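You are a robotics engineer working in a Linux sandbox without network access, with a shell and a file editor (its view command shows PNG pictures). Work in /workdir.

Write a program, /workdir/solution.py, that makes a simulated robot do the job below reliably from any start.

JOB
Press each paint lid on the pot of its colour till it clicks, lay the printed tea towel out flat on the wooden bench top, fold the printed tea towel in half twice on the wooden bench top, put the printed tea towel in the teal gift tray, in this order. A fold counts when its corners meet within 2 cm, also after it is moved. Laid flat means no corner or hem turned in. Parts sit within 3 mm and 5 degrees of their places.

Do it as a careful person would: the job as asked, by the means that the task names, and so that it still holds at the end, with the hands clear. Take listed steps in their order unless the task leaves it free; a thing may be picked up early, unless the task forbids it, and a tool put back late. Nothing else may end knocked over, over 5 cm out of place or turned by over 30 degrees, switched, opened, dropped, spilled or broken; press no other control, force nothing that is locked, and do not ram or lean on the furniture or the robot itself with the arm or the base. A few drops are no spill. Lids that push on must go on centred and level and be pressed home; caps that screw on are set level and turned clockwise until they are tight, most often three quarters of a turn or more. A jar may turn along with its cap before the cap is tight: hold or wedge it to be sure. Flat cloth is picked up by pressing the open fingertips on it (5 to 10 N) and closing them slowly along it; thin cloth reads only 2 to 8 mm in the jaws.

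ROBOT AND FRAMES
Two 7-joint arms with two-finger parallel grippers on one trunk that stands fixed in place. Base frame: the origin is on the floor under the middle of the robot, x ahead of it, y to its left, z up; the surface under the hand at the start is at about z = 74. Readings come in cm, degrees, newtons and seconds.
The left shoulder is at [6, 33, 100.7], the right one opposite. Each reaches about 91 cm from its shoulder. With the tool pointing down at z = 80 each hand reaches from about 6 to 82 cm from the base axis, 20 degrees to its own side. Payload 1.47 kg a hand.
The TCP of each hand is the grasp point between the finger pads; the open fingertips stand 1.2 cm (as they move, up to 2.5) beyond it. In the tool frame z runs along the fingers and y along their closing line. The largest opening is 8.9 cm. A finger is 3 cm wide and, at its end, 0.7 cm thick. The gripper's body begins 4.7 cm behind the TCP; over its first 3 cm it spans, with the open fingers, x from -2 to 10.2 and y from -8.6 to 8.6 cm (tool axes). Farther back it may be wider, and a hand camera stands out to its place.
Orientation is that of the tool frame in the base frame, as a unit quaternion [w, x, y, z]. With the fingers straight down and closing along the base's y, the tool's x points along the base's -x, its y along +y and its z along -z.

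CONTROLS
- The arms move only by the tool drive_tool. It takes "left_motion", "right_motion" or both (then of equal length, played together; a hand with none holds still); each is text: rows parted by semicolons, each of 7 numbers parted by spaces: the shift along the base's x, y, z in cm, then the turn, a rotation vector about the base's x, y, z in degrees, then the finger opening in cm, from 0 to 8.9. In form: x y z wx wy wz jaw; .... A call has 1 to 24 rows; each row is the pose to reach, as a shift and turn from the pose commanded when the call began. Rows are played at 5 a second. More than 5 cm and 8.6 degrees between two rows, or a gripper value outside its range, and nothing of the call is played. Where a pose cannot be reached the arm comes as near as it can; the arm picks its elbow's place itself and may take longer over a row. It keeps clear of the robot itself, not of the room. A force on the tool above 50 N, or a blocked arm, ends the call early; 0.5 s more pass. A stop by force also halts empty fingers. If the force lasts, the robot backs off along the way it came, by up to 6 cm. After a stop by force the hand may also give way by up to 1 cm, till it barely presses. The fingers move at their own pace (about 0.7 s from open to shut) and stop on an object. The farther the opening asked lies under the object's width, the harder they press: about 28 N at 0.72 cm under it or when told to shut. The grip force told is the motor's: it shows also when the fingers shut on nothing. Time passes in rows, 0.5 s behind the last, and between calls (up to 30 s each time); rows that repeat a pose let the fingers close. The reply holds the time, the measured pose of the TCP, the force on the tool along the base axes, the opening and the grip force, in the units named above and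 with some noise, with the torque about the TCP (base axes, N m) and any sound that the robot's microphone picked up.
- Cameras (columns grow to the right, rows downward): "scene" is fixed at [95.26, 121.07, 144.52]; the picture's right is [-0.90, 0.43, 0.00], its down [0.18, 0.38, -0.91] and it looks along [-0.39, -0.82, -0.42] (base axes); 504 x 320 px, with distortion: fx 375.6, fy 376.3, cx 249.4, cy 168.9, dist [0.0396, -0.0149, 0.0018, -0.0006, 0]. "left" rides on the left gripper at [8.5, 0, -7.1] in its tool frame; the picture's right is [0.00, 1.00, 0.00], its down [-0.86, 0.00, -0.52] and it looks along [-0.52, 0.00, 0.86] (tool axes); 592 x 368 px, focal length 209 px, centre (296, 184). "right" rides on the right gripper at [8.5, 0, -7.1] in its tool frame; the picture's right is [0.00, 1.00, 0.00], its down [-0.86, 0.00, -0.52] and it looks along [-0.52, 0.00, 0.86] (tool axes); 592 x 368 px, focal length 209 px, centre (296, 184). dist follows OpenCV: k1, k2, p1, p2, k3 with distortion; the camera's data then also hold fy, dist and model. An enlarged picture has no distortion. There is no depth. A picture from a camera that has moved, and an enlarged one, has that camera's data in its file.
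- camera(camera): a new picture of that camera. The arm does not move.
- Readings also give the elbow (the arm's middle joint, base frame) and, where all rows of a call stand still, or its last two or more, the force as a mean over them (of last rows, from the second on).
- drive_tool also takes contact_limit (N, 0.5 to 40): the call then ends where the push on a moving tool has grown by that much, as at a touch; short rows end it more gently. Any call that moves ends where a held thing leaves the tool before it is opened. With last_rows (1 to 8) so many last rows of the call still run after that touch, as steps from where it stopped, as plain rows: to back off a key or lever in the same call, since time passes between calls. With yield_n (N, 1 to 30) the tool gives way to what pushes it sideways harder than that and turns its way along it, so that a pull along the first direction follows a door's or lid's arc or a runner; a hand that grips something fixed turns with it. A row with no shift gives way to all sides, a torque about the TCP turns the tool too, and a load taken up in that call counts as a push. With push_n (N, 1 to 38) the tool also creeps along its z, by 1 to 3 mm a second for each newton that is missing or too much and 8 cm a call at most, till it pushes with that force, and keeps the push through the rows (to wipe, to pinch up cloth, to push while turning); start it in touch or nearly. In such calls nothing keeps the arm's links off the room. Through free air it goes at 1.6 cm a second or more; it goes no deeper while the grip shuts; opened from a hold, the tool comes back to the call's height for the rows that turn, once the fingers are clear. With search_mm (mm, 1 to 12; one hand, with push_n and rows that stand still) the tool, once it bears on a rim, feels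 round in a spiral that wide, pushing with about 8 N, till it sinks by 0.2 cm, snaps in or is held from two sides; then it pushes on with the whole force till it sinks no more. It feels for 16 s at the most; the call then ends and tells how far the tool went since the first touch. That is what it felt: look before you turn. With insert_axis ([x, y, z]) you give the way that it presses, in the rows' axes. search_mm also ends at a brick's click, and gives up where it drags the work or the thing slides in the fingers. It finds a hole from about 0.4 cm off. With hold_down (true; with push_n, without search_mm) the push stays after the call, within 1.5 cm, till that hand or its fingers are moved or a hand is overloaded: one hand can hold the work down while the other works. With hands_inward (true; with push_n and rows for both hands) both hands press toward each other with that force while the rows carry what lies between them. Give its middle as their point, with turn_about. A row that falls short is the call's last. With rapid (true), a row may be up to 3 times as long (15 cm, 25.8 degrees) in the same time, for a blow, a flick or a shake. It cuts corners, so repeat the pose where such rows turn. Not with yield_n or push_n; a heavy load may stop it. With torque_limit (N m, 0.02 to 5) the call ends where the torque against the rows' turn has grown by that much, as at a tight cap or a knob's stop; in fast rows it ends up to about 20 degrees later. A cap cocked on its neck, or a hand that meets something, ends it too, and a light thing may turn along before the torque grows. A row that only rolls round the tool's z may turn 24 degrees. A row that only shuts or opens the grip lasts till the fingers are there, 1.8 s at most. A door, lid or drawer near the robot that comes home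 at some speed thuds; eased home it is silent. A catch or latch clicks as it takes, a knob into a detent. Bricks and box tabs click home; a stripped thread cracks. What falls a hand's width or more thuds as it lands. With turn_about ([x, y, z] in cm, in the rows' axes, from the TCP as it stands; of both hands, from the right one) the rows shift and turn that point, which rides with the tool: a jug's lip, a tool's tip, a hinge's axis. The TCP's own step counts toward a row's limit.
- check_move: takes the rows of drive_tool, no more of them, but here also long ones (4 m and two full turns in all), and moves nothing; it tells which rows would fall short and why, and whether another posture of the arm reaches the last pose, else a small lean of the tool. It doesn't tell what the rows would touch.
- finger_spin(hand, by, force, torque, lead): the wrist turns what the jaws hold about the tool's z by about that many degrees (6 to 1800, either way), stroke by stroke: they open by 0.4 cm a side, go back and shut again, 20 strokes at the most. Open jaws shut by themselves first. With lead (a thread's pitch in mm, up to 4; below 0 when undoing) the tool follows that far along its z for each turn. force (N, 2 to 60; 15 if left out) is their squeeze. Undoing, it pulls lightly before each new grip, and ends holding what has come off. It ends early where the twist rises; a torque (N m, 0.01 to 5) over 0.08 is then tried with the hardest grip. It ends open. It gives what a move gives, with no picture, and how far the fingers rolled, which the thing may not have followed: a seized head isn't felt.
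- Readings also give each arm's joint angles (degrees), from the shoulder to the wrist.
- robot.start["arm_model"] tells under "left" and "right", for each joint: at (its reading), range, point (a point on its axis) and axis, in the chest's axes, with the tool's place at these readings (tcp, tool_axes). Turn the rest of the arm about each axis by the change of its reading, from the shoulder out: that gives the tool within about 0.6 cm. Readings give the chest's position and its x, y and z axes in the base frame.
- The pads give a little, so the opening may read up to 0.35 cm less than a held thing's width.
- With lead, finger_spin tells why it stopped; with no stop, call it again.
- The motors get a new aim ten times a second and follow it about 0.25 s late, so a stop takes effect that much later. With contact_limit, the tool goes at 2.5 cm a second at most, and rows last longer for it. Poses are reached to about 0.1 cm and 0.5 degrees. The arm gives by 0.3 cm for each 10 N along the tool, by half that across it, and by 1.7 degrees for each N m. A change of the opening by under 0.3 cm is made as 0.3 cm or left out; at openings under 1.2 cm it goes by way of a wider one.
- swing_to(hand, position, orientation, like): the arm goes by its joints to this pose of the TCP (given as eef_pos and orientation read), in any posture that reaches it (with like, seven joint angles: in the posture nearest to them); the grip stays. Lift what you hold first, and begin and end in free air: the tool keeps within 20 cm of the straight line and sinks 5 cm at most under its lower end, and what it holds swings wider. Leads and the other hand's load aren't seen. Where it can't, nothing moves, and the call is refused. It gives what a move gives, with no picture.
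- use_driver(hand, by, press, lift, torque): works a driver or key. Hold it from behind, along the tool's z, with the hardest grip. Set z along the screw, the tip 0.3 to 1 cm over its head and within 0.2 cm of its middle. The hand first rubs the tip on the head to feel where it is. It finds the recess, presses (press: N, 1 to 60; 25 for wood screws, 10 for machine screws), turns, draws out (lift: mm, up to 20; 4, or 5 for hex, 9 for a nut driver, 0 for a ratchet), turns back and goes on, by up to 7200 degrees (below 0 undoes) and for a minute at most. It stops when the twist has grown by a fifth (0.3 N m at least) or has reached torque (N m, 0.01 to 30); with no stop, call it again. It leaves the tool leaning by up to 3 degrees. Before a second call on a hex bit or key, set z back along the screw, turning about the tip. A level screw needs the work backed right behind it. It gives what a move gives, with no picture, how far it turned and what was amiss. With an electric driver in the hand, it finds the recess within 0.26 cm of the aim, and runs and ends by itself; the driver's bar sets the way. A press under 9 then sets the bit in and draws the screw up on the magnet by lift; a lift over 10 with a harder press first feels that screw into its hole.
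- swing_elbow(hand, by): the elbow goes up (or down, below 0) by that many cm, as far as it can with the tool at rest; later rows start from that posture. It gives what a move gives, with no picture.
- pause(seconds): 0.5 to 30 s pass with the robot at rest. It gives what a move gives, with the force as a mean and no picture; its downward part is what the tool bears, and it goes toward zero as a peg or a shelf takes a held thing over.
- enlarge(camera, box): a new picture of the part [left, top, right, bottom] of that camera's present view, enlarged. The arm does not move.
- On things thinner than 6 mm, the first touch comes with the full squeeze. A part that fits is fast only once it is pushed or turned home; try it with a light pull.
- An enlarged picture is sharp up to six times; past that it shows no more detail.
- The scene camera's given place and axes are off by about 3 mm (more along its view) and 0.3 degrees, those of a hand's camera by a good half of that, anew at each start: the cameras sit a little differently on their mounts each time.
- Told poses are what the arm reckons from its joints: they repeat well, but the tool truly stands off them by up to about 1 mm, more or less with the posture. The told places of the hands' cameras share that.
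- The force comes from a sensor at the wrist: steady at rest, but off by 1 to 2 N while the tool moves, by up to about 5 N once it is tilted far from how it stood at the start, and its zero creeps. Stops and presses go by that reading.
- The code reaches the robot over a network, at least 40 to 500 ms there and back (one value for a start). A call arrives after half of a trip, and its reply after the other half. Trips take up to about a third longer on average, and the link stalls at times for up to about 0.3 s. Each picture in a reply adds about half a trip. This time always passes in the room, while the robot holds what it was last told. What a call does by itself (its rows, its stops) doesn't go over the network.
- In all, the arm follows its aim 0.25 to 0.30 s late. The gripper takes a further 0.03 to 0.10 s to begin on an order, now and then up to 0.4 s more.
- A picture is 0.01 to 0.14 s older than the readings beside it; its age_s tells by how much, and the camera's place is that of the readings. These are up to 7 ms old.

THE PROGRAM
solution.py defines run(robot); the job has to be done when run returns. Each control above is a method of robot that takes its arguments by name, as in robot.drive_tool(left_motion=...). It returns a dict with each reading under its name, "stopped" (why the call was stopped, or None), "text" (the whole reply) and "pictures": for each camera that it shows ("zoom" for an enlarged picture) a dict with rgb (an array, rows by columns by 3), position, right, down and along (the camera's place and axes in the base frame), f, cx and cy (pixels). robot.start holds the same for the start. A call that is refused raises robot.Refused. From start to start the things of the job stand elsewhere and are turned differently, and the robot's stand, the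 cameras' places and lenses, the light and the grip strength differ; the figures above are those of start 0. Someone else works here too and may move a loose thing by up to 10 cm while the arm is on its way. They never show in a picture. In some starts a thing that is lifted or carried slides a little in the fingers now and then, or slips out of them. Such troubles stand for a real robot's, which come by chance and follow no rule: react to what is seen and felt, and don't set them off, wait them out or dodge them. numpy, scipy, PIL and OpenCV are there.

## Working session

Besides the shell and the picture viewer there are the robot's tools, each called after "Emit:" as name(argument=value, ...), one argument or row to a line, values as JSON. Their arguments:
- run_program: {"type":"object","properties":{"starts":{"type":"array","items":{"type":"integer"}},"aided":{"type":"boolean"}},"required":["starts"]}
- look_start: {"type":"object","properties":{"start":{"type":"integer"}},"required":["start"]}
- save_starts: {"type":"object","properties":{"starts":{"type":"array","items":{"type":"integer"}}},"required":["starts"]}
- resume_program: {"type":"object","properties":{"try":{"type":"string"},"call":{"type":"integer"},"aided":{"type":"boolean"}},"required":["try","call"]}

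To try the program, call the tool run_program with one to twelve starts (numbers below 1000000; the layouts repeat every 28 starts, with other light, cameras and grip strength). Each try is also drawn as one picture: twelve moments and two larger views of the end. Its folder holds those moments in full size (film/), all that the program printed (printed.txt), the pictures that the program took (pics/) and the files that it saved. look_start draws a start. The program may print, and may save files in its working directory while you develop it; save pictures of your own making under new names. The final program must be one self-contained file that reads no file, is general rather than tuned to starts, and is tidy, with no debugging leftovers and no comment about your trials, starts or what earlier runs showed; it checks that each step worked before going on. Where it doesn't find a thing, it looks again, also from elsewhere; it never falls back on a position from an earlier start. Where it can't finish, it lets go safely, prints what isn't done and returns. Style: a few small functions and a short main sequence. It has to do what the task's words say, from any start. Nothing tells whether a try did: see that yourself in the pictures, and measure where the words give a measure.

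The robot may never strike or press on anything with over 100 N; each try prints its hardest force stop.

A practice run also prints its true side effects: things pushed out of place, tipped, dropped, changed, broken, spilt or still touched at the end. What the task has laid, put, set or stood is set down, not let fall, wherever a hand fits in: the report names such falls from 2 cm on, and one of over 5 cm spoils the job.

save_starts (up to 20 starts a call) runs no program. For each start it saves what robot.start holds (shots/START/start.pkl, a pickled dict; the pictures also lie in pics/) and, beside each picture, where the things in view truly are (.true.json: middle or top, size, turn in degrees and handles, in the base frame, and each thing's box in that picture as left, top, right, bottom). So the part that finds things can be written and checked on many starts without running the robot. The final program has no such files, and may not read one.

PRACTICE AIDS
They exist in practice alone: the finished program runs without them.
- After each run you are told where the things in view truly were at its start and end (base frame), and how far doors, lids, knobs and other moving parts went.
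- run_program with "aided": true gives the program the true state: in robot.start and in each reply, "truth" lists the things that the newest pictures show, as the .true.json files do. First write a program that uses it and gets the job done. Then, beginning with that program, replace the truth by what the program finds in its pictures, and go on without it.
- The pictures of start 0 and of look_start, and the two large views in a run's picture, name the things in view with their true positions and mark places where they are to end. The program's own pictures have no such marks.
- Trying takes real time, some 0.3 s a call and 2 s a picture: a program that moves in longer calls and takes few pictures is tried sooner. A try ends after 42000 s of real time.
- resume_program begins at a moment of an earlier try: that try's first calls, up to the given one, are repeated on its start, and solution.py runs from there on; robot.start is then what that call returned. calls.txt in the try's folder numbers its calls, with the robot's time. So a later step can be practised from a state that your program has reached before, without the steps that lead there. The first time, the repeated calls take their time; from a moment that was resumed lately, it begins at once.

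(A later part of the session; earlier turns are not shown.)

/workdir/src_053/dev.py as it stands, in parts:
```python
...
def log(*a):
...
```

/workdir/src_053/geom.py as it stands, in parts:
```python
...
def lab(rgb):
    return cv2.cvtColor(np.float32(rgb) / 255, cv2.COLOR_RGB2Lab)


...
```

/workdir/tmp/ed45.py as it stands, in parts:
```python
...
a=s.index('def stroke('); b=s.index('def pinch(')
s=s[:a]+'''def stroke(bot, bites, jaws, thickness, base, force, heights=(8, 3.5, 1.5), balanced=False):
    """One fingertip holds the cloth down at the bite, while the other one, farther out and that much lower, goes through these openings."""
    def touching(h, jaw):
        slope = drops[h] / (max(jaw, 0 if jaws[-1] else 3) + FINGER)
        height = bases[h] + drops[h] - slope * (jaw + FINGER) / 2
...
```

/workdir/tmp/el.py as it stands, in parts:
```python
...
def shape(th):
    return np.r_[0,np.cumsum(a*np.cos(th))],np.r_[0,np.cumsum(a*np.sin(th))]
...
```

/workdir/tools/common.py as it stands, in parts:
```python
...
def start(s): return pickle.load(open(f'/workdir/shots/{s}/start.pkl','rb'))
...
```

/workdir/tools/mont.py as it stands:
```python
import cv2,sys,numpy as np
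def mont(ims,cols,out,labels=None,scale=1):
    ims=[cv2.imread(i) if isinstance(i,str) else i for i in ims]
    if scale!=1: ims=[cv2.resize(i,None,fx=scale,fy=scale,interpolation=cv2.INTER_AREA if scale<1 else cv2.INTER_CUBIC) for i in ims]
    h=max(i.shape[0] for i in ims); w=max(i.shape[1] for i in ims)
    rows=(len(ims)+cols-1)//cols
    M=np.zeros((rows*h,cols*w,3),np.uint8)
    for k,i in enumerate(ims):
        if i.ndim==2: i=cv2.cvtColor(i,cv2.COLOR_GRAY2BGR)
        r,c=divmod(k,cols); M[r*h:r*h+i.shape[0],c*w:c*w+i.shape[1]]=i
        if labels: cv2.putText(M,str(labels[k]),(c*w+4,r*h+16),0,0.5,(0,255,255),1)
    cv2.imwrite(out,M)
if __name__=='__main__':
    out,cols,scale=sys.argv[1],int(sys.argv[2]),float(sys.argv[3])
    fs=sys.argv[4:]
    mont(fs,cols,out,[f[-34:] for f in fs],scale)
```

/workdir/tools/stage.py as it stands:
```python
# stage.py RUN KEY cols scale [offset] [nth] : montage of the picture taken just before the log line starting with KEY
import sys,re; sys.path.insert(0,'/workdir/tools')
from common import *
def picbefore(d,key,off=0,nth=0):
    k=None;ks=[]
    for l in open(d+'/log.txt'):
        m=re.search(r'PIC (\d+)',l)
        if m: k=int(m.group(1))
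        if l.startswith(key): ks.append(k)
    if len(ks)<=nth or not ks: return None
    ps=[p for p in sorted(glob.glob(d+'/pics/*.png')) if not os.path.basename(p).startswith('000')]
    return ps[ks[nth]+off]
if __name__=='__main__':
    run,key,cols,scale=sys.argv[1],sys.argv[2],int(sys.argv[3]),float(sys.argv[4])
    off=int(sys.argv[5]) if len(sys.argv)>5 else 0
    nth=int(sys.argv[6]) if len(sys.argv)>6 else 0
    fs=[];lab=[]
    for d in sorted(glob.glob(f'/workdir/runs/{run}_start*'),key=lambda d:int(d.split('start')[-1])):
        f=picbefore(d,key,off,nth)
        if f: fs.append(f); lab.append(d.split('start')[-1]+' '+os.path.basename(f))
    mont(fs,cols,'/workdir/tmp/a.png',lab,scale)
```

```bash
cd /workdir; python tools/f3.py 053 - "JUDGED,SHUT,HUNG,LANDED,INTRAY,FINAL" | sed 's/flat\([0-9]*\) z([^)]*)/flat\1/' | grep -A5 -E "==|JUDGED" | grep -vE "flat|CHECK|^--" | cut -c1-130
```

```text
== 616 [] 5597 s
    T0.24/0.24 F1 R( 1.3 -0.4) L(-0.6  0.0) z( 1.3  1.7  1.8  0.4)
    JUDGED ( 0.4 -1.1  0.2) (-0.4 -0.4  0.4) ( 0.0  0.9  0.1) ( 0.0  0.5  0.4) xy 2.0 3d 2.0 T0.29/0.35
    SHUT   ( 0.6 -1.1  0.3) (-0.3 -0.4  0.4) (-0.0  1.0  0.1) (-0.2  0.4  0.6) xy 2.2 3d 2.2
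    HUNG   ( 0.8 -0.8  1.3) (-0.3  0.0  1.3) (-0.5  0.2  0.0) ( 0.2  0.6  1.4) xy 1.6 3d 2.1 T0.67/1.04
    LANDED ( 0.3 -3.6  0.2) (-0.2 -1.6  0.4) (-0.6  3.1  0.1) ( 0.5  2.1  0.4) xy 6.9 3d 6.9
    INTRAY ( 0.3 -3.6  0.2) (-0.2 -1.7  0.3) (-0.6  3.1  0.1) ( 0.5  2.1  0.4) xy 6.8 3d 6.8
    FINAL  ( 0.2 -3.7  0.2) (-0.4 -1.6  0.3) (-0.4  3.3  0.1) ( 0.6  2.1  0.2) xy 7.0 3d 7.0
    JUDGED ( 4.7  4.1  0.6) ( 4.5  5.5  0.9) ( 4.7  5.0  1.0) (-13.9 -14.7  0.6) xy 27.3 3d 27.3 T0.99/0.64
    SETBACK gross fold 2 ['finish', 'GROSS2']
    T0.29/0.19 F1 R( 0.4 -0.9) L( 0.7  0.2) z( 0.3  0.2  0.9  0.4)
    JUDGED ( 0.1 -0.4  0.2) (-0.3  0.2  0.3) (-0.7  0.0  0.4) ( 0.9  0.1  1.4) xy 1.6 3d 1.9 T0.35/0.24
    SHUT   ( 0.1 -0.4  0.3) (-0.3  0.2  0.3) (-0.7  0.1  0.4) ( 0.9  0.2  1.5) xy 1.6 3d 1.9
    HUNG   (-1.4 -0.2  0.0) ( 0.1 -1.3  2.9) (-0.4  0.2  2.5) ( 1.8  1.2  3.3) xy 3.5 3d 4.8 T1.09/0.83
    LANDED (-1.7 -0.0  0.4) ( 0.2 -0.3  0.1) (-0.3 -0.1  0.2) ( 1.8  0.5  0.4) xy 3.5 3d 3.5
    INTRAY (-1.8 -0.0  0.4) ( 0.1 -0.3  0.1) (-0.2 -0.1  0.2) ( 1.9  0.5  0.5) xy 3.6 3d 3.6
    FINAL  (-2.4 -0.4  0.1) ( 0.2 -0.5  0.1) (-0.7 -0.0  0.1) ( 2.9  1.0  0.6) xy 5.5 3d 5.5
== 618 [] 5787 s
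    T0.29/0.29 F1 R( 1.3 -0.3) L(-0.4 -0.2) z( 0.1  2.0  1.5  0.2)
    JUDGED ( 1.0  3.3  0.1) ( 0.7  3.5  0.7) ( 1.8  3.0  0.6) (-3.6 -9.8  1.4) xy 14.0 3d 14.0 T1.04/0.35
    SETBACK gross fold 2 ['finish', 'GROSS2']
    T0.29/0.23 F1 R(-0.6 -0.6) L( 0.1  0.2) z( 1.0  1.1  2.5  0.1)
    JUDGED ( 0.0 -0.1  0.1) ( 0.6  0.4  0.1) (-0.2  0.7  1.3) (-0.5 -0.8  1.8) xy 1.6 3d 2.4 T0.32/0.2
    SHUT   ( 0.0 -0.1  0.1) ( 0.6  0.4  0.1) (-0.1  0.6  1.2) (-0.5 -0.9  1.8) xy 1.7 3d 2.4
    HUNG   (-0.4 -0.8  0.1) ( 0.2 -0.8  0.0) ( 0.0  0.5  0.4) ( 0.2  1.1  2.1) xy 2.0 3d 2.8 T0.81/0.64
    LANDED (-2.1 -0.9  0.1) ( 0.8  0.6  0.1) ( 0.6  0.8  1.0) ( 0.9 -0.6  1.7) xy 3.3 3d 3.4
    INTRAY (-2.1 -0.9  0.1) ( 0.8  0.6  0.1) ( 0.6  0.8  1.0) ( 0.9 -0.6  1.8) xy 3.3 3d 3.5
    FINAL  (-2.5 -0.8  0.1) ( 0.9  0.8  0.1) ( 0.6  0.8  1.1) ( 1.0 -0.7  1.0) xy 3.8 3d 3.8
== 619 [] 5357 s
    T0.24/0.28 F1 R(-0.2 -0.6) L( 3.1  0.3) z( 1.2  1.4  1.7  0.1)
    JUDGED ( 0.6 -0.4  0.1) ( 0.9  0.2  0.1) (-2.2 -0.1  0.4) ( 0.6  0.3  1.0) xy 3.1 3d 3.1 T0.44/0.24
    SHUT   ( 0.7 -0.4  0.1) ( 0.9  0.2  0.1) (-2.2 -0.1  0.4) ( 0.7  0.3  1.0) xy 3.1 3d 3.1
    HUNG   (-0.1 -0.2  0.2) (-0.4 -0.3  0.0) (-1.4 -0.9  1.4) ( 1.8  1.3  2.8) xy 3.9 3d 4.1 T1.16/0.44
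    LANDED ( 0.4 -0.3  0.4) (-0.2 -0.2  0.4) (-1.7 -0.9  0.4) ( 1.6  1.3  0.1) xy 4.0 3d 4.0
    INTRAY ( 0.4 -0.2  0.4) (-0.2 -0.2  0.4) (-1.7 -0.9  0.4) ( 1.6  1.2  0.1) xy 3.9 3d 3.9
    FINAL  (-0.2 -0.2  0.2) (-0.5 -0.1  0.3) (-2.3 -1.0  0.5) ( 2.9  1.3  0.7) xy 5.7 3d 5.7
    JUDGED ( 0.7 -0.6  0.7) ( 0.6 -0.2  0.7) (-0.4  1.1  0.2) (-1.0 -0.1  2.0) xy 2.0 3d 2.2 T0.36/0.32
    SHUT   ( 0.7 -0.6  0.6) ( 0.6 -0.2  0.6) (-0.4  1.0  0.2) (-1.0 -0.2  2.0) xy 1.9 3d 2.2
    HUNG   ( 0.5  0.0  0.3) ( 0.3 -0.1  0.5) (-0.4 -0.8  0.0) (-0.6  0.8  1.1) xy 1.6 3d 2.0 T0.68/0.4
    LANDED ( 0.8 -0.6  0.8) ( 0.5 -0.4  0.8) (-0.6  1.0  0.1) (-0.6  0.1  2.2) xy 2.1 3d 2.3
    INTRAY ( 0.8 -0.5  0.9) ( 0.5 -0.4  0.8) (-0.5  0.9  0.1) (-0.6  0.0  2.2) xy 1.9 3d 2.3
    FINAL  ( 0.8 -0.4  0.7) ( 0.5 -0.3  0.6) (-0.7  1.0  0.1) (-0.6 -0.1  2.0) xy 2.1 3d 2.2
== 622 [] 6054 s
    T0.24/0.24 F1 R( 1.6 -0.4) L( 0.3  0.0) z( 0.1  1.5  1.3  1.0)
    JUDGED ( 0.3  0.4  0.1) (-0.7  0.7  0.7) (-0.1  0.3  1.1) ( 0.6 -1.2  0.9) xy 2.3 3d 2.3 T0.16/0.24
    SHUT   ( 0.2  0.2  0.1) (-0.8  0.6  0.7) (-0.1  0.2  1.2) ( 0.5 -1.2  1.0) xy 2.2 3d 2.2
    HUNG   (-0.2 -0.4  0.0) (-1.2 -0.2  1.5) (-0.2  0.4  2.1) ( 1.5  0.3  5.4) xy 2.7 3d 5.7 T0.48/0.44
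    LANDED (-0.1 -0.8  0.4) (-1.1 -0.6  0.1) (-0.2  1.1  0.1) ( 1.5  0.5  1.5) xy 2.8 3d 3.2
    INTRAY (-0.1 -0.9  0.4) (-1.1 -0.7  0.1) (-0.2  1.0  0.1) ( 1.4  0.6  1.3) xy 2.8 3d 3.1
    FINAL  (-0.4 -1.7  0.1) (-1.3 -1.6  0.1) (-0.4  3.0  0.1) ( 2.0  0.2  0.6) xy 4.7 3d 4.7
    JUDGED ( 0.2 -0.4  0.2) (-0.4  0.4  0.2) ( 0.2  0.6  0.2) (-0.1 -0.5  0.6) xy 1.1 3d 1.2 T0.2/0.24
    SHUT   ( 0.2 -0.4  0.2) (-0.4  0.4  0.2) ( 0.3  0.5  0.2) (-0.1 -0.5  0.6) xy 1.1 3d 1.1
    HUNG   (-0.2 -0.1  0.0) (-0.7  0.1  0.1) ( 0.0 -0.1  0.3) ( 0.9 -0.1  1.4) xy 1.6 3d 2.1 T1.08/0.48
    LANDED (-0.3 -1.1  0.1) (-1.1  0.2  0.2) ( 0.1  0.9  0.1) ( 1.2  0.1  0.1) xy 2.3 3d 2.3
    INTRAY (-0.3 -1.1  0.1) (-1.1  0.2  0.2) ( 0.2  0.9  0.1) ( 1.2  0.1  0.1) xy 2.3 3d 2.3
    FINAL  (-0.3 -1.1  0.1) (-1.1  0.2  0.2) ( 0.2  0.9  0.1) ( 1.3 -0.2  0.1) xy 2.4 3d 2.4
    JUDGED ( 0.1 -1.0  0.1) (-0.7  0.2  0.3) ( 0.4  0.4  0.1) ( 0.2  0.6  0.8) xy 1.6 3d 1.7 T0.44/0.28
    SHUT   ( 0.2 -0.9  0.1) (-0.8  0.3  0.3) ( 0.5  0.4  0.1) ( 0.2  0.2  0.7) xy 1.6 3d 1.6
    HUNG   ( 0.8 -0.2  0.5) (-1.4  0.2  0.2) ( 0.2 -0.5  0.0) ( 0.5  0.5  1.4) xy 2.3 3d 2.3 T0.68/0.4
    LANDED ( 0.8 -1.2  0.3) (-1.6  0.2  0.3) ( 0.4  0.9  0.1) ( 0.4  0.0  0.5) xy 2.8 3d 2.8
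    INTRAY ( 0.8 -1.3  0.3) (-1.6  0.2  0.3) ( 0.4  1.0  0.1) ( 0.4  0.1  0.5) xy 2.8 3d 2.8
    FINAL  ( 0.8 -1.2  0.3) (-1.6  0.3  0.3) ( 0.3  1.0  0.1) ( 0.4 -0.1  0.3) xy 2.8 3d 2.8
== 625 [] 6182 s
    T0.21/0.21 F1 R( 1.5 -0.1) L( 2.8  0.1) z( 0.1  0.8  1.8  0.3)
    JUDGED ( 0.3 -0.7  0.1) (-1.3 -0.3  0.2) (-0.0  0.8  0.1) ( 1.1  0.3  0.9) xy 2.5 3d 2.6 T0.68/0.31
    SHUT   ( 0.3 -0.8  0.1) (-1.4 -0.3  0.2) ( 0.1  0.8  0.1) ( 1.1  0.4  0.9) xy 2.6 3d 2.7
    HUNG   (-0.6 -0.8  0.0) (-2.2 -0.2  0.1) ( 0.2  0.3  0.2) ( 2.6  0.7  2.2) xy 4.9 3d 5.3 T1.17/1.2
    LANDED (-0.3 -1.9  0.1) (-2.1 -0.1  0.1) ( 0.1  1.0  0.1) ( 2.4  0.8  0.3) xy 4.6 3d 4.6
    INTRAY (-0.3 -1.9  0.1) (-2.1 -0.1  0.1) ( 0.1  1.0  0.1) ( 2.4  0.8  0.2) xy 4.6 3d 4.6
    FINAL  (-1.4 -2.9  0.1) (-2.8 -0.7  0.1) ( 0.3  1.9  0.1) ( 3.8  1.6  0.7) xy 6.9 3d 6.9
    JUDGED ( 0.1 -0.2  0.6) (-0.5  0.6  0.5) ( 0.2  0.7  1.2) ( 0.3 -1.1  2.1) xy 1.9 3d 2.5 T0.21/0.31
    SHUT   ( 0.0 -0.2  0.6) (-0.5  0.6  0.5) ( 0.2  0.7  1.1) ( 0.3 -1.3  2.2) xy 2.1 3d 2.7
    HUNG   (-0.5 -0.5  0.3) (-1.1 -0.1  0.0) ( 0.6  0.2  0.3) ( 1.1  0.3  2.5) xy 2.2 3d 3.4 T0.75/0.65
    LANDED (-0.3 -0.5  0.6) (-1.1  0.5  0.2) ( 0.6  0.7  0.8) ( 0.8 -0.7  1.3) xy 2.2 3d 2.5
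    INTRAY (-0.2 -0.5  0.6) (-1.1  0.6  0.2) ( 0.6  0.7  0.9) ( 0.8 -0.7  1.3) xy 2.3 3d 2.6
    FINAL  ( 0.0 -0.7  0.4) (-0.9  0.3  0.2) ( 0.9  0.5  0.5) (-0.1 -0.1  1.3) xy 1.8 3d 1.8
== 626 [] 5978 s
    T0.28/0.21 F1 R(-0.6  0.4) L( 0.8  0.1) z( 0.3  0.4  1.7  0.8)
    JUDGED (-0.4 -0.1  0.1) ( 0.1 -0.5  0.1) (-0.4  0.2  0.2) ( 0.6  0.5  1.2) xy 1.2 3d 1.6 T0.48/0.55
    SHUT   (-0.5  0.0  0.1) ( 0.0 -0.5  0.2) (-0.5  0.2  0.2) ( 0.9  0.2  1.3) xy 1.4 3d 1.9
    HUNG   (-0.4 -0.8  0.0) ( 0.0 -0.7  0.7) (-1.0 -0.0  1.4) ( 1.3  1.6  1.8) xy 2.9 3d 3.4 T0.76/1.03
    LANDED (-0.5  0.0  0.1) ( 0.0 -0.4  0.1) (-1.0  0.2  0.4) ( 1.5  0.2  1.5) xy 2.4 3d 2.6
    INTRAY (-0.5 -0.0  0.1) ( 0.0 -0.5  0.1) (-1.0  0.2  0.4) ( 1.5  0.2  1.3) xy 2.4 3d 2.6
    FINAL  (-0.5 -0.0  0.1) ( 0.1 -0.5  0.1) (-0.9  0.2  0.3) ( 1.4  0.2  0.9) xy 2.3 3d 2.4
== 627 [] 5240 s
    F0.22/0.15 F1 R(43.7 -2.7) L(44.2  2.9) z( 1.6  1.2  0.2  0.7)
    F0.3/0.15 F1 R(44.2 -2.8) L(42.6  3.5) z( 1.6  0.1  0.2  0.7)
    T0.3/0.22 SETBACK the edge is out of shape ['finish', 'fold_across', 'turn_over', 'take_edge']
    JUDGED (-0.6 -0.8  0.1) (-1.2 -0.0  0.1) ( 1.2  0.3  0.1) ( 0.6  0.5  0.4) xy 2.5 3d 2.5 T0.33/0.33
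    SHUT   (-0.6 -0.9  0.1) (-1.2  0.1  0.2) ( 1.3  0.6  0.1) ( 0.5  0.1  0.5) xy 2.5 3d 2.5
    HUNG   (-0.3 -1.5  1.2) (-1.1 -0.5  0.8) ( 1.0  0.3  0.0) ( 0.4  1.8  1.8) xy 3.4 3d 3.4 T0.52/0.41
    LANDED (-0.3 -1.6  0.1) (-0.9 -0.7  0.2) ( 1.0  1.8  0.1) ( 0.2  0.4  0.4) xy 3.6 3d 3.6
    INTRAY (-0.2 -1.7  0.1) (-1.0 -0.7  0.2) ( 0.9  1.8  0.1) ( 0.2  0.5  0.4) xy 3.7 3d 3.7
    FINAL  (-0.4 -1.8  0.1) (-0.9 -0.8  0.3) ( 1.1  1.8  0.1) ( 0.2  0.7  0.4) xy 3.9 3d 3.9
== 631 [] 5692 s
    T0.28/0.24 F1 R( 0.7 -0.2) L(-0.3  0.1) z( 1.7  1.6  1.4  1.2)
    JUDGED ( 0.7 -0.2  1.0) (-0.0 -0.1  0.7) (-0.0  1.2  0.7) (-0.5 -0.9  1.0) xy 2.3 3d 2.3 T0.2/0.28
    SHUT   ( 0.7 -0.2  0.9) (-0.0 -0.0  0.7) (-0.1  1.2  0.6) (-0.5 -0.9  1.0) xy 2.2 3d 2.3
    HUNG   ( 0.6  0.4  0.7) ( 0.4  0.0  1.4) (-1.2 -0.2  0.0) ( 0.2 -0.3  2.8) xy 1.9 3d 3.1 T0.64/0.43
    LANDED ( 1.1 -0.9  0.6) ( 0.4 -0.7  0.5) (-1.5  1.0  0.3) (-0.1  0.6  0.7) xy 3.2 3d 3.2
    INTRAY ( 1.2 -1.0  1.0) ( 0.6 -0.7  0.8) (-1.2  1.0  0.4) (-0.5  0.7  0.8) xy 3.1 3d 3.2
    FINAL  ( 1.2 -0.9  0.9) ( 0.6 -0.7  0.7) (-1.3  1.0  0.5) (-0.6  0.7  0.4) xy 3.1 3d 3.2
    JUDGED ( 0.5  0.4  0.2) ( 0.5  1.2  1.0) (-1.7 -1.1  0.4) ( 0.5 -0.4  1.3) xy 3.2 3d 3.2 T0.36/1.2
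    SHUT   ( 0.5  0.3  0.2) ( 0.5  1.1  1.0) (-1.7 -1.2  0.4) ( 0.5 -0.3  1.2) xy 3.2 3d 3.2
    HUNG   (-0.6 -0.7  0.0) ( 0.0  0.5  0.4) (-0.9 -0.4  3.2) ( 1.5  0.7  3.2) xy 2.6 3d 4.1 T1.16/0.69
    LANDED (-0.5 -0.7  0.1) ( 0.0  0.4  0.1) (-1.1 -0.6  0.4) ( 1.6  0.8  0.6) xy 3.0 3d 3.0
    INTRAY (-0.5 -0.6  0.1) (-0.0  0.4  0.1) (-1.1 -0.5  0.4) ( 1.7  0.6  0.7) xy 3.0 3d 3.0
    FINAL  (-0.5 -0.6  0.1) (-0.0  0.4  0.2) (-1.2 -0.5  0.4) ( 1.8  0.6  0.4) xy 3.2 3d 3.2
== 632 [] 6260 s
    T0.24/0.28 F1 R( 1.7  0.1) L( 0.9  0.1) z( 1.3  1.6  2.4  0.1)
    JUDGED ( 0.6 -0.4  0.5) (-1.0 -0.1  0.6) (-0.1  0.7  0.7) ( 0.6 -0.2  1.4) xy 1.6 3d 1.8 T0.32/0.28
    SHUT   ( 0.5 -0.4  0.3) (-1.0 -0.1  0.5) (-0.1  0.8  0.7) ( 0.6 -0.2  1.6) xy 1.6 3d 1.9
    HUNG   ( 0.4 -1.1  0.0) (-1.1 -0.3  0.4) (-0.2  0.2  0.1) ( 0.8  1.1  1.7) xy 2.4 3d 2.8 T1.12/0.48
    LANDED ( 0.8 -0.5  0.7) (-0.9 -0.2  0.5) (-0.2  0.7  0.8) ( 0.4  0.0  1.6) xy 1.7 3d 1.7
    INTRAY ( 0.8 -0.5  0.7) (-0.9 -0.1  0.5) (-0.3  0.8  0.8) ( 0.4 -0.1  1.6) xy 1.7 3d 1.8
    FINAL  ( 0.8 -0.5  0.7) (-0.9 -0.1  0.4) (-0.2  0.8  0.7) ( 0.4 -0.2  1.4) xy 1.7 3d 1.8
    JUDGED (-0.2 -0.1  0.3) (-0.0  0.1  0.5) ( 0.1  0.1  0.8) ( 0.2 -0.1  1.4) xy 0.4 3d 1.2 T0.24/0.56
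    SHUT   (-0.2 -0.1  0.3) ( 0.0  0.2  0.5) ( 0.0  0.2  0.8) ( 0.2 -0.1  1.4) xy 0.4 3d 1.2
    HUNG   (-0.6 -1.1  0.0) (-0.4 -1.1  0.5) ( 0.1  0.8  0.5) ( 0.8  1.6  1.1) xy 3.0 3d 3.2 T0.64/0.4
    LANDED (-0.4 -1.8  0.3) (-0.5  0.4  0.2) ( 0.0  0.6  0.5) ( 0.8  0.6  1.0) xy 2.7 3d 2.8
    INTRAY (-0.4 -2.0  0.2) (-0.4  0.6  0.1) ( 0.1  0.8  0.6) ( 0.8  0.6  1.2) xy 2.8 3d 3.0
    SETBACK the towel is not to be seen ['finish', 'corner_gap', 'corner_below', 'corner', 'points']
== 634 [] 5509 s
    T0.23/0.23 F1 R( 0.3 -1.3) L(-0.1  0.1) z( 0.4  1.4  3.1  0.1)
    JUDGED (-0.7 -1.2  0.1) (-0.1 -0.4  0.3) ( 0.7  2.2  0.9) ( 0.2 -0.6  1.8) xy 3.8 3d 3.9 T0.33/0.2
    SETBACK gross fold 2 ['finish', 'GROSS2']
== 635 [] 5538 s
    T0.2/0.24 F1 R( 1.2 -1.0) L( 0.1  0.0) z( 0.1  1.6  1.6  0.5)
    T0.24/0.32 SETBACK a hand fell short ['finish', 'fold_across', 'close_view', 'carry']
    JUDGED ( 0.3 -1.4  0.1) ( 0.6 -0.9  0.1) ( 0.0  0.4  0.1) (-1.1  1.8  0.6) xy 3.5 3d 3.5 T0.24/0.28
    SETBACK gross fold 2 ['finish', 'GROSS2']
    T0.24/0.2 SETBACK gross fold 1 ['fold_along', 'GROSS']
== 639 [] 5474 s
    T0.17/0.23 F1 R( 1.4 -0.7) L( 2.8  0.4) z( 0.1  1.8  0.2  0.0)
    JUDGED ( 0.9  0.1  0.1) ( 0.0  0.6  0.7) (-2.4 -0.8  0.4) ( 1.5  0.0  0.9) xy 3.9 3d 3.9 T0.2/0.76
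    SETBACK gross fold 2 ['finish', 'GROSS2']
    T0.23/0.23 F1 R(-0.5 -1.7) L(-0.4  0.1) z( 0.1  2.3  1.2  1.3)
    JUDGED ( 0.1 -0.8  0.1) ( 0.4  0.5  0.6) ( 0.1  0.5  0.6) (-0.6 -0.3  0.9) xy 1.3 3d 1.4 T0.36/0.59
    SHUT   ( 0.1 -0.7  0.1) ( 0.4  0.6  0.6) (-0.0  0.6  0.6) (-0.3 -0.6  0.9) xy 1.4 3d 1.4
    HUNG   (-0.8 -1.3  0.0) ( 0.4  0.6  0.7) ( 0.0  0.1  2.0) ( 0.3  0.5  3.4) xy 2.2 3d 4.0 T0.4/1.06
    LANDED (-0.6 -0.5  0.1) ( 0.5 -0.0  0.8) (-0.7  0.3  0.2) ( 0.7  0.3  1.8) xy 1.5 3d 2.3
    INTRAY (-0.6 -0.6  0.1) ( 0.5 -0.1  0.7) (-0.6  0.2  0.2) ( 0.7  0.3  2.0) xy 1.6 3d 2.5
    FINAL  (-1.3 -2.2  0.1) (-0.3 -0.3  0.3) (-0.7  1.3  0.1) ( 2.3  1.1  0.6) xy 4.9 3d 4.9
```

```bash
cd /workdir; cat tools/mv.py | head -40; cat tools/im.py; grep -nE "^(HUNG|LANDED|INTRAY|PROBES|OUTLINE|FINAL)|PIC" runs/053_start639/log.txt | tail -22 | cut -c1-200
```

```text
# mv.py RUN start:KEY[:off[:nth]],... cols scale [z] [x0 y0 x1 y1]: plan views with masks, corners, truth
import sys; sys.path.insert(0,'/workdir/tools')
from stage import *
G=src("base","geom","dev","clothsee"); G.update(X=np.eye(2)[0],Y=np.eye(2)[1])
def edge_of(d):
    for l in open(d+'/log.txt'):
        if l.startswith('BENCH'): return float(l.split()[3])
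    return 22.3
def truth_of(f):
    d=os.path.dirname(os.path.dirname(f))
    ps=[p for p in sorted(glob.glob(d+'/pics/*.png')) if not os.path.basename(p).startswith('000')]
    t=d+'/truth%03d.json'%ps.index(f)
    return {x['name']:x for x in json.load(open(t))} if os.path.exists(t) else {}
def draw(f,z=74.2,area=((12,-55),(100,45)),edge=None,cell=0.2):
    d=os.path.dirname(os.path.dirname(f))
    pic=loadpic(f); S=G['Scene'](pic,z,((max(area[0][0],edge or edge_of(d)),area[0][1]),area[1]),cell)
    im=np.uint8(S.rgb[:,:,::-1]).copy()
    P=lambda xy:tuple(int(round(v)) for v in ((np.array(xy[:2])-S.low)/S.cell)[::-1])
    cs,_=cv2.findContours(np.uint8(S.cloth),cv2.RETR_LIST,cv2.CHAIN_APPROX_NONE); cv2.drawContours(im,cs,-1,(0,255,0),1)
    try:
        for c in S.corners(1):
            col=(0,0,255) if c.flaw<.25 else (0,160,255)
            cv2.line(im,P(c.xy),P(c.xy+c.long*6),col,1); cv2.line(im,P(c.xy),P(c.xy+c.short*3),col,1)
    except Exception as e: print(e)
    for c in truth_of(f).get('printed tea towel',{}).get('own_corners',[]): cv2.circle(im,P(c),3,(255,0,255),1)
    return im[::-1,::-1].copy()
if __name__=='__main__':
    run,keys,cols,scale=sys.argv[1:5]
    z=float(sys.argv[5]) if len(sys.argv)>5 else 74.2
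    area=((12,-55),(100,45)) if len(sys.argv)<7 else np.array(list(map(float,sys.argv[6:10]))).reshape(2,2)
    ims=[];lab=[]
    for k in keys.split(','):
        a=k.split(':'); d=f'/workdir/runs/{run}_start{a[0]}' if run!='-' else glob.glob(f'/workdir/runs/{a[0]}_*')[0]
        f=picbefore(d,a[1],*map(int,a[2:]))
        if f: ims.append(draw(f,z,area)); lab.append(k)
    mont(ims,int(cols),'/workdir/tmp/a.png',lab,float(scale))
# im.py cols scale RUN_startS:callnum,callnum[@l,t,r,b] ... -> tmp/a.png
import sys,glob; sys.path.insert(0,'/workdir/tools')
from common import *
ims=[];lab=[]
for a in sys.argv[3:]:
    a,*box=a.split('@'); d,ns=a.split(':')
    for n in ns.split(','):
        f=glob.glob(f'/workdir/runs/{d}/pics/{int(n):03d}_*.png')[0]
        im=cv2.imread(f)
        if box:
            l,t,r,b=map(int,box[0].split(',')); im=im[t:b,l:r]
        ims.append(im); lab.append(d[4:]+':'+n)
h=max(i.shape[0] for i in ims); w=max(i.shape[1] for i in ims)
ims=[cv2.resize(i,(w,h)) for i in ims]
mont(ims,int(sys.argv[1]),'/workdir/tmp/a.png',lab,float(sys.argv[2]))
874:PROBES [-0.08, 1.0] 0.32 [0.46, 0.51, 0.51, 0.55, 0.55, 0.51, 0.42] TW (54.5 48.9 0.7) (56.1 48.5 0.5) (55.9 51.5 1.0) (52.6 47.9 0.5) xy 4.9 xyz 4.9 open 0.23 top 5.6
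876:#631 [4338] PIC 109 left [[54.5, 48.9, 74.7], [56.1, 48.5, 74.5], [55.9, 51.5, 75.0], [52.6, 47.9, 74.5]] 0.23 79.6
877:OUTLINE [55.47, 51.89] [1.0, 0.08] [-0.08, 1.0] TW (54.5 48.9 0.7) (56.1 48.5 0.5) (55.9 51.5 1.0) (52.6 47.9 0.5) xy 4.9 xyz 4.9 open 0.23 top 5.6
879:FINAL TW (54.5 48.9 0.7) (56.1 48.5 0.5) (55.9 51.5 1.0) (52.6 47.9 0.5) xy 4.9 xyz 4.9 open 0.23 top 5.6
885:#635 [4343] PIC 110 left [[54.5, 48.9, 74.7], [56.1, 48.5, 74.5], [55.9, 51.5, 75.0], [52.6, 47.9, 74.5]] 0.23 79.6
887:#636 [4344] PIC 111 right [[54.5, 48.9, 74.7], [56.1, 48.5, 74.5], [55.9, 51.5, 75.0], [52.6, 47.9, 74.5]] 0.23 79.6
890:#638 [4347] PIC 112 left [[54.5, 48.9, 74.7], [56.1, 48.5, 74.5], [55.9, 51.5, 75.0], [52.6, 47.9, 74.5]] 0.23 79.6
903:#649 [4517] PIC 113 right [[66.8, 9.3, 74.5], [65.9, 10.5, 74.6], [64.7, 14.3, 74.9], [70.4, 6.0, 74.1]] 0.21 80.2
920:#661 [4734] PIC 114 left [[67.6, -23.0, 88.3], [66.7, -8.9, 74.1], [67.6, -8.9, 76.3], [68.3, -24.8, 86.9]] 0.17 92.8
928:#668 [4792] PIC 115 left [[75.4, -14.9, 75.4], [66.8, -9.3, 74.1], [67.9, -9.4, 76.5], [75.8, -17.6, 76.9]] 0.2 80.6
930:#669 [4793] PIC 116 right [[75.4, -14.9, 75.4], [66.8, -9.3, 74.1], [67.9, -9.4, 76.5], [75.8, -17.6, 76.9]] 0.2 80.6
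944:#680 [4928] PIC 117 left [[55.7, -17.2, 75.1], [68.0, -21.5, 90.0], [71.2, -25.8, 90.3], [56.6, -12.0, 74.1]] 0.24 91.7
953:#687 [4970] PIC 118 left [[55.6, -17.1, 75.1], [74.9, -15.4, 75.8], [79.9, -17.3, 77.1], [56.6, -11.9, 74.1]] 0.23 80.5
955:#688 [4971] PIC 119 right [[55.6, -17.1, 75.1], [74.9, -15.4, 75.8], [79.9, -17.3, 77.1], [56.6, -11.9, 74.1]] 0.23 80.5
971:#700 [5156] PIC 120 left [[65.3, -16.4, 83.5], [58.2, -15.0, 74.1], [57.4, -8.8, 74.8], [65.0, -23.3, 83.9]] 0.21 92.9
980:#707 [5218] PIC 121 left [[67.1, -16.9, 75.3], [58.2, -15.0, 74.1], [57.8, -8.6, 74.9], [70.4, -19.0, 76.7]] 0.24 80.2
982:#708 [5219] PIC 122 right [[67.1, -16.9, 75.3], [58.2, -15.0, 74.1], [57.8, -8.6, 74.9], [70.4, -19.0, 76.7]] 0.24 80.2
999:#721 [5408] PIC 123 left [[67.4, -7.7, 76.1], [71.8, -24.0, 89.6], [65.0, -23.3, 90.1], [66.1, -10.7, 76.3]] 0.17 92.9
1007:#728 [5464] PIC 124 left [[67.7, -8.0, 76.3], [78.8, -16.0, 75.9], [72.3, -16.1, 77.1], [66.1, -10.7, 76.2]] 0.2 81.0
1009:#729 [5465] PIC 125 right [[67.7, -8.0, 76.3], [78.8, -16.0, 75.9], [72.3, -16.1, 77.1], [66.1, -10.7, 76.2]] 0.2 81.0
1020:#738 [5473] PIC 126 left [[67.7, -8.0, 76.3], [78.8, -16.0, 75.9], [72.3, -16.1, 77.1], [66.1, -10.7, 76.2]] 0.2 81.0
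1022:#739 [5474] PIC 127 right [[67.7, -8.0, 76.3], [78.8, -16.0, 75.9], [72.3, -16.1, 77.1], [66.1, -10.7, 76.2]] 0.2 81.0
```

```bash
cd /workdir; cat > tmp/tr.py <<'EOF'
import re,sys,glob
run=sys.argv[1]; keys=sys.argv[3].split(',')
out=[]
for s in sys.argv[2].split(','):
    s,*n=s.split(':')
    L=open(f'/workdir/runs/{run}_start{s}/log.txt').read().split('\n')
    for key in keys:
        key,*off=key.split('+')
        idx=[i for i,l in enumerate(L) if l.startswith(key)]
        if not idx: continue
        i=idx[int(n[0]) if n else -1]
        pics=[(j,int(re.match(r'#(\d+)',L[j]).group(1))) for j in range(len(L)) if ' PIC ' in L[j]]
        k=max(k for k,(j,c) in enumerate(pics) if j<i)+(int(off[0]) if off else 0)
        out.append(f'{run}_start{s}:{pics[k][1]}')
print(' '.join(out))
EOF
A=$(python tmp/tr.py 053 639,616:1,622:0 HUNG,INTRAY,FINAL); echo $A; python tools/im.py 3 1.0 $A
```

```text
053_start639:601 053_start639:607 053_start639:631 053_start616:737 053_start616:743 053_start616:767 053_start622:341 053_start622:347 053_start622:370Traceback (most recent call last):
  File "/workdir/tools/im.py", line 8, in <module>
    f=glob.glob(f'/workdir/runs/{d}/pics/{int(n):03d}_*.png')[0]
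      ~~~~~~~~~~~~~~~~~~~~~~~~~~~~~~~~~~~~~~~~~~~~~~~~~~~~~~~^^^
IndexError: list index out of range
```

View /workdir/tmp/a.png

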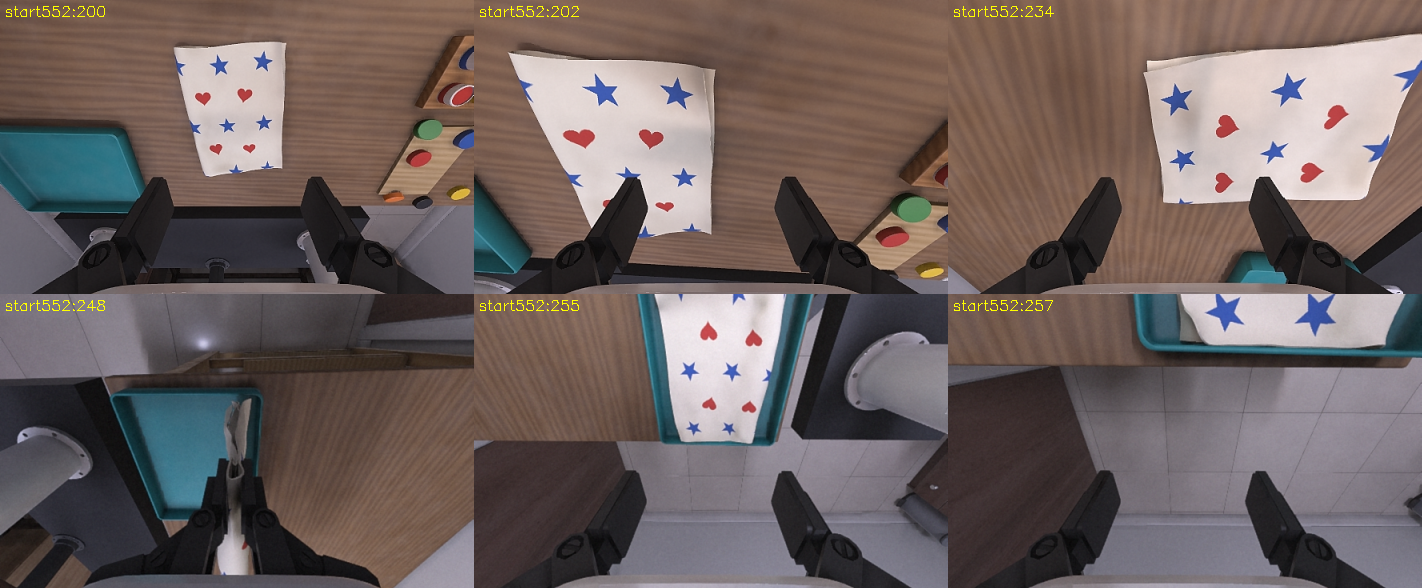

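```bash
cd /workdir; ls runs/053_start639/pics | grep png | tr '\n' ' '; echo; ls runs/053_start639/ | head -20 | tr '\n' ' '; df -h /workdir | tail -1
```

```text
000_left.png 000_right.png 000_scene.png 003_left.png 006_right.png 009_zoom.png 018_zoom.png 038_zoom.png 047_zoom.png 070_zoom.png 079_zoom.png 103_zoom.png 111_zoom.png 118_right.png 121_zoom.png 129_zoom.png 151_zoom.png 159_zoom.png 180_zoom.png 188_zoom.png 212_left.png 213_right.png 215_left.png 229_right.png 242_left.png 250_left.png 251_right.png 264_left.png 271_zoom.png 276_right.png 277_right.png 288_right.png 296_zoom.png 298_right.png 305_zoom.png 319_left.png 320_right.png 323_left.png 324_right.png 330_zoom.png 342_left.png 343_right.png 345_left.png 346_right.png 352_zoom.png 366_left.png 367_right.png 369_left.png 370_right.png 376_zoom.png 379_left.png 380_right.png 383_left.png 384_right.png 389_left.png 390_right.png 392_left.png 393_right.png 400_left.png 401_zoom.png 404_left.png 405_right.png 407_zoom.png 418_left.png 419_right.png 421_right.png 444_right.png 454_left.png 455_right.png 466_left.png 474_left.png 475_right.png 490_left.png 497_left.png 498_right.png 511_left.png 517_zoom.png 522_right.png 529_zoom.png 541_left.png 542_right.png 544_left.png 545_right.png 551_zoom.png 564_left.png 565_right.png 567_left.png 568_right.png 575_zoom.png 577_left.png 578_right.png 581_left.png 582_right.png 587_left.png 588_right.png 591_left.png 592_right.png 599_left.png 600_zoom.png 602_left.png 603_right.png 605_zoom.png 616_left.png 617_right.png 619_right.png 642_right.png 644_left.png 645_right.png 654_zoom.png 656_left.png 663_left.png 665_left.png 687_left.png 691_left.png 692_right.png 695_left.png 706_right.png 719_left.png 726_left.png 727_right.png 738_left.png 745_left.png 746_right.png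 759_left.png 766_left.png 767_right.png 781_left.png 788_left.png 789_right.png 798_left.png 799_right.png 
calls.txt film film.png log.txt pics printed.txt solution.py truth000.json truth001.json truth002.json truth003.json truth004.json truth005.json truth006.json truth007.json truth008.json truth009.json truth010.json truth011.json truth012.json /dev/vda        252G  4.7G   77G   6% /
```

```bash
cd /workdir; cat > tools/pk.py <<'EOF'
# pk.py RUN start[:nth],.. KEY[+off],.. cols scale [l,t,r,b] : picture before each log key -> tmp/a.png
import re,sys,glob,os; sys.path.insert(0,'/workdir/tools')
from common import *
run=sys.argv[1]; keys=sys.argv[3].split(',')
ims=[];lab=[]
for s in sys.argv[2].split(','):
    s,*n=s.split(':'); d=f'/workdir/runs/{run}_start{s}'
    L=open(d+'/log.txt').read().split('\n')
    P=sorted((p for p in glob.glob(d+'/pics/*.png') if not os.path.basename(p).startswith('000')),key=lambda p:int(os.path.basename(p).split('_')[0]))
    for key in keys:
        key,*off=key.split('+')
        idx=[i for i,l in enumerate(L) if l.startswith(key)]
        if not idx: continue
        i=idx[int(n[0]) if n else -1]
        k=sum(' PIC ' in l for l in L[:i])-1+(int(off[0]) if off else 0)
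        im=cv2.imread(P[k])
        if len(sys.argv)>6:
            l,t,r,b=map(int,sys.argv[6].split(',')); im=im[t:b,l:r]
        ims.append(im); lab.append(f'{s} {key} {os.path.basename(P[k])[:-4]}')
h=max(i.shape[0] for i in ims); w=max(i.shape[1] for i in ims)
mont([cv2.resize(i,(w,h)) for i in ims],int(sys.argv[4]),'/workdir/tmp/a.png',lab,float(sys.argv[5]))
EOF
python tools/pk.py 053 639,616:1,622:0 HUNG,INTRAY,FINAL 3 1.0
```

```text
(no output)
```

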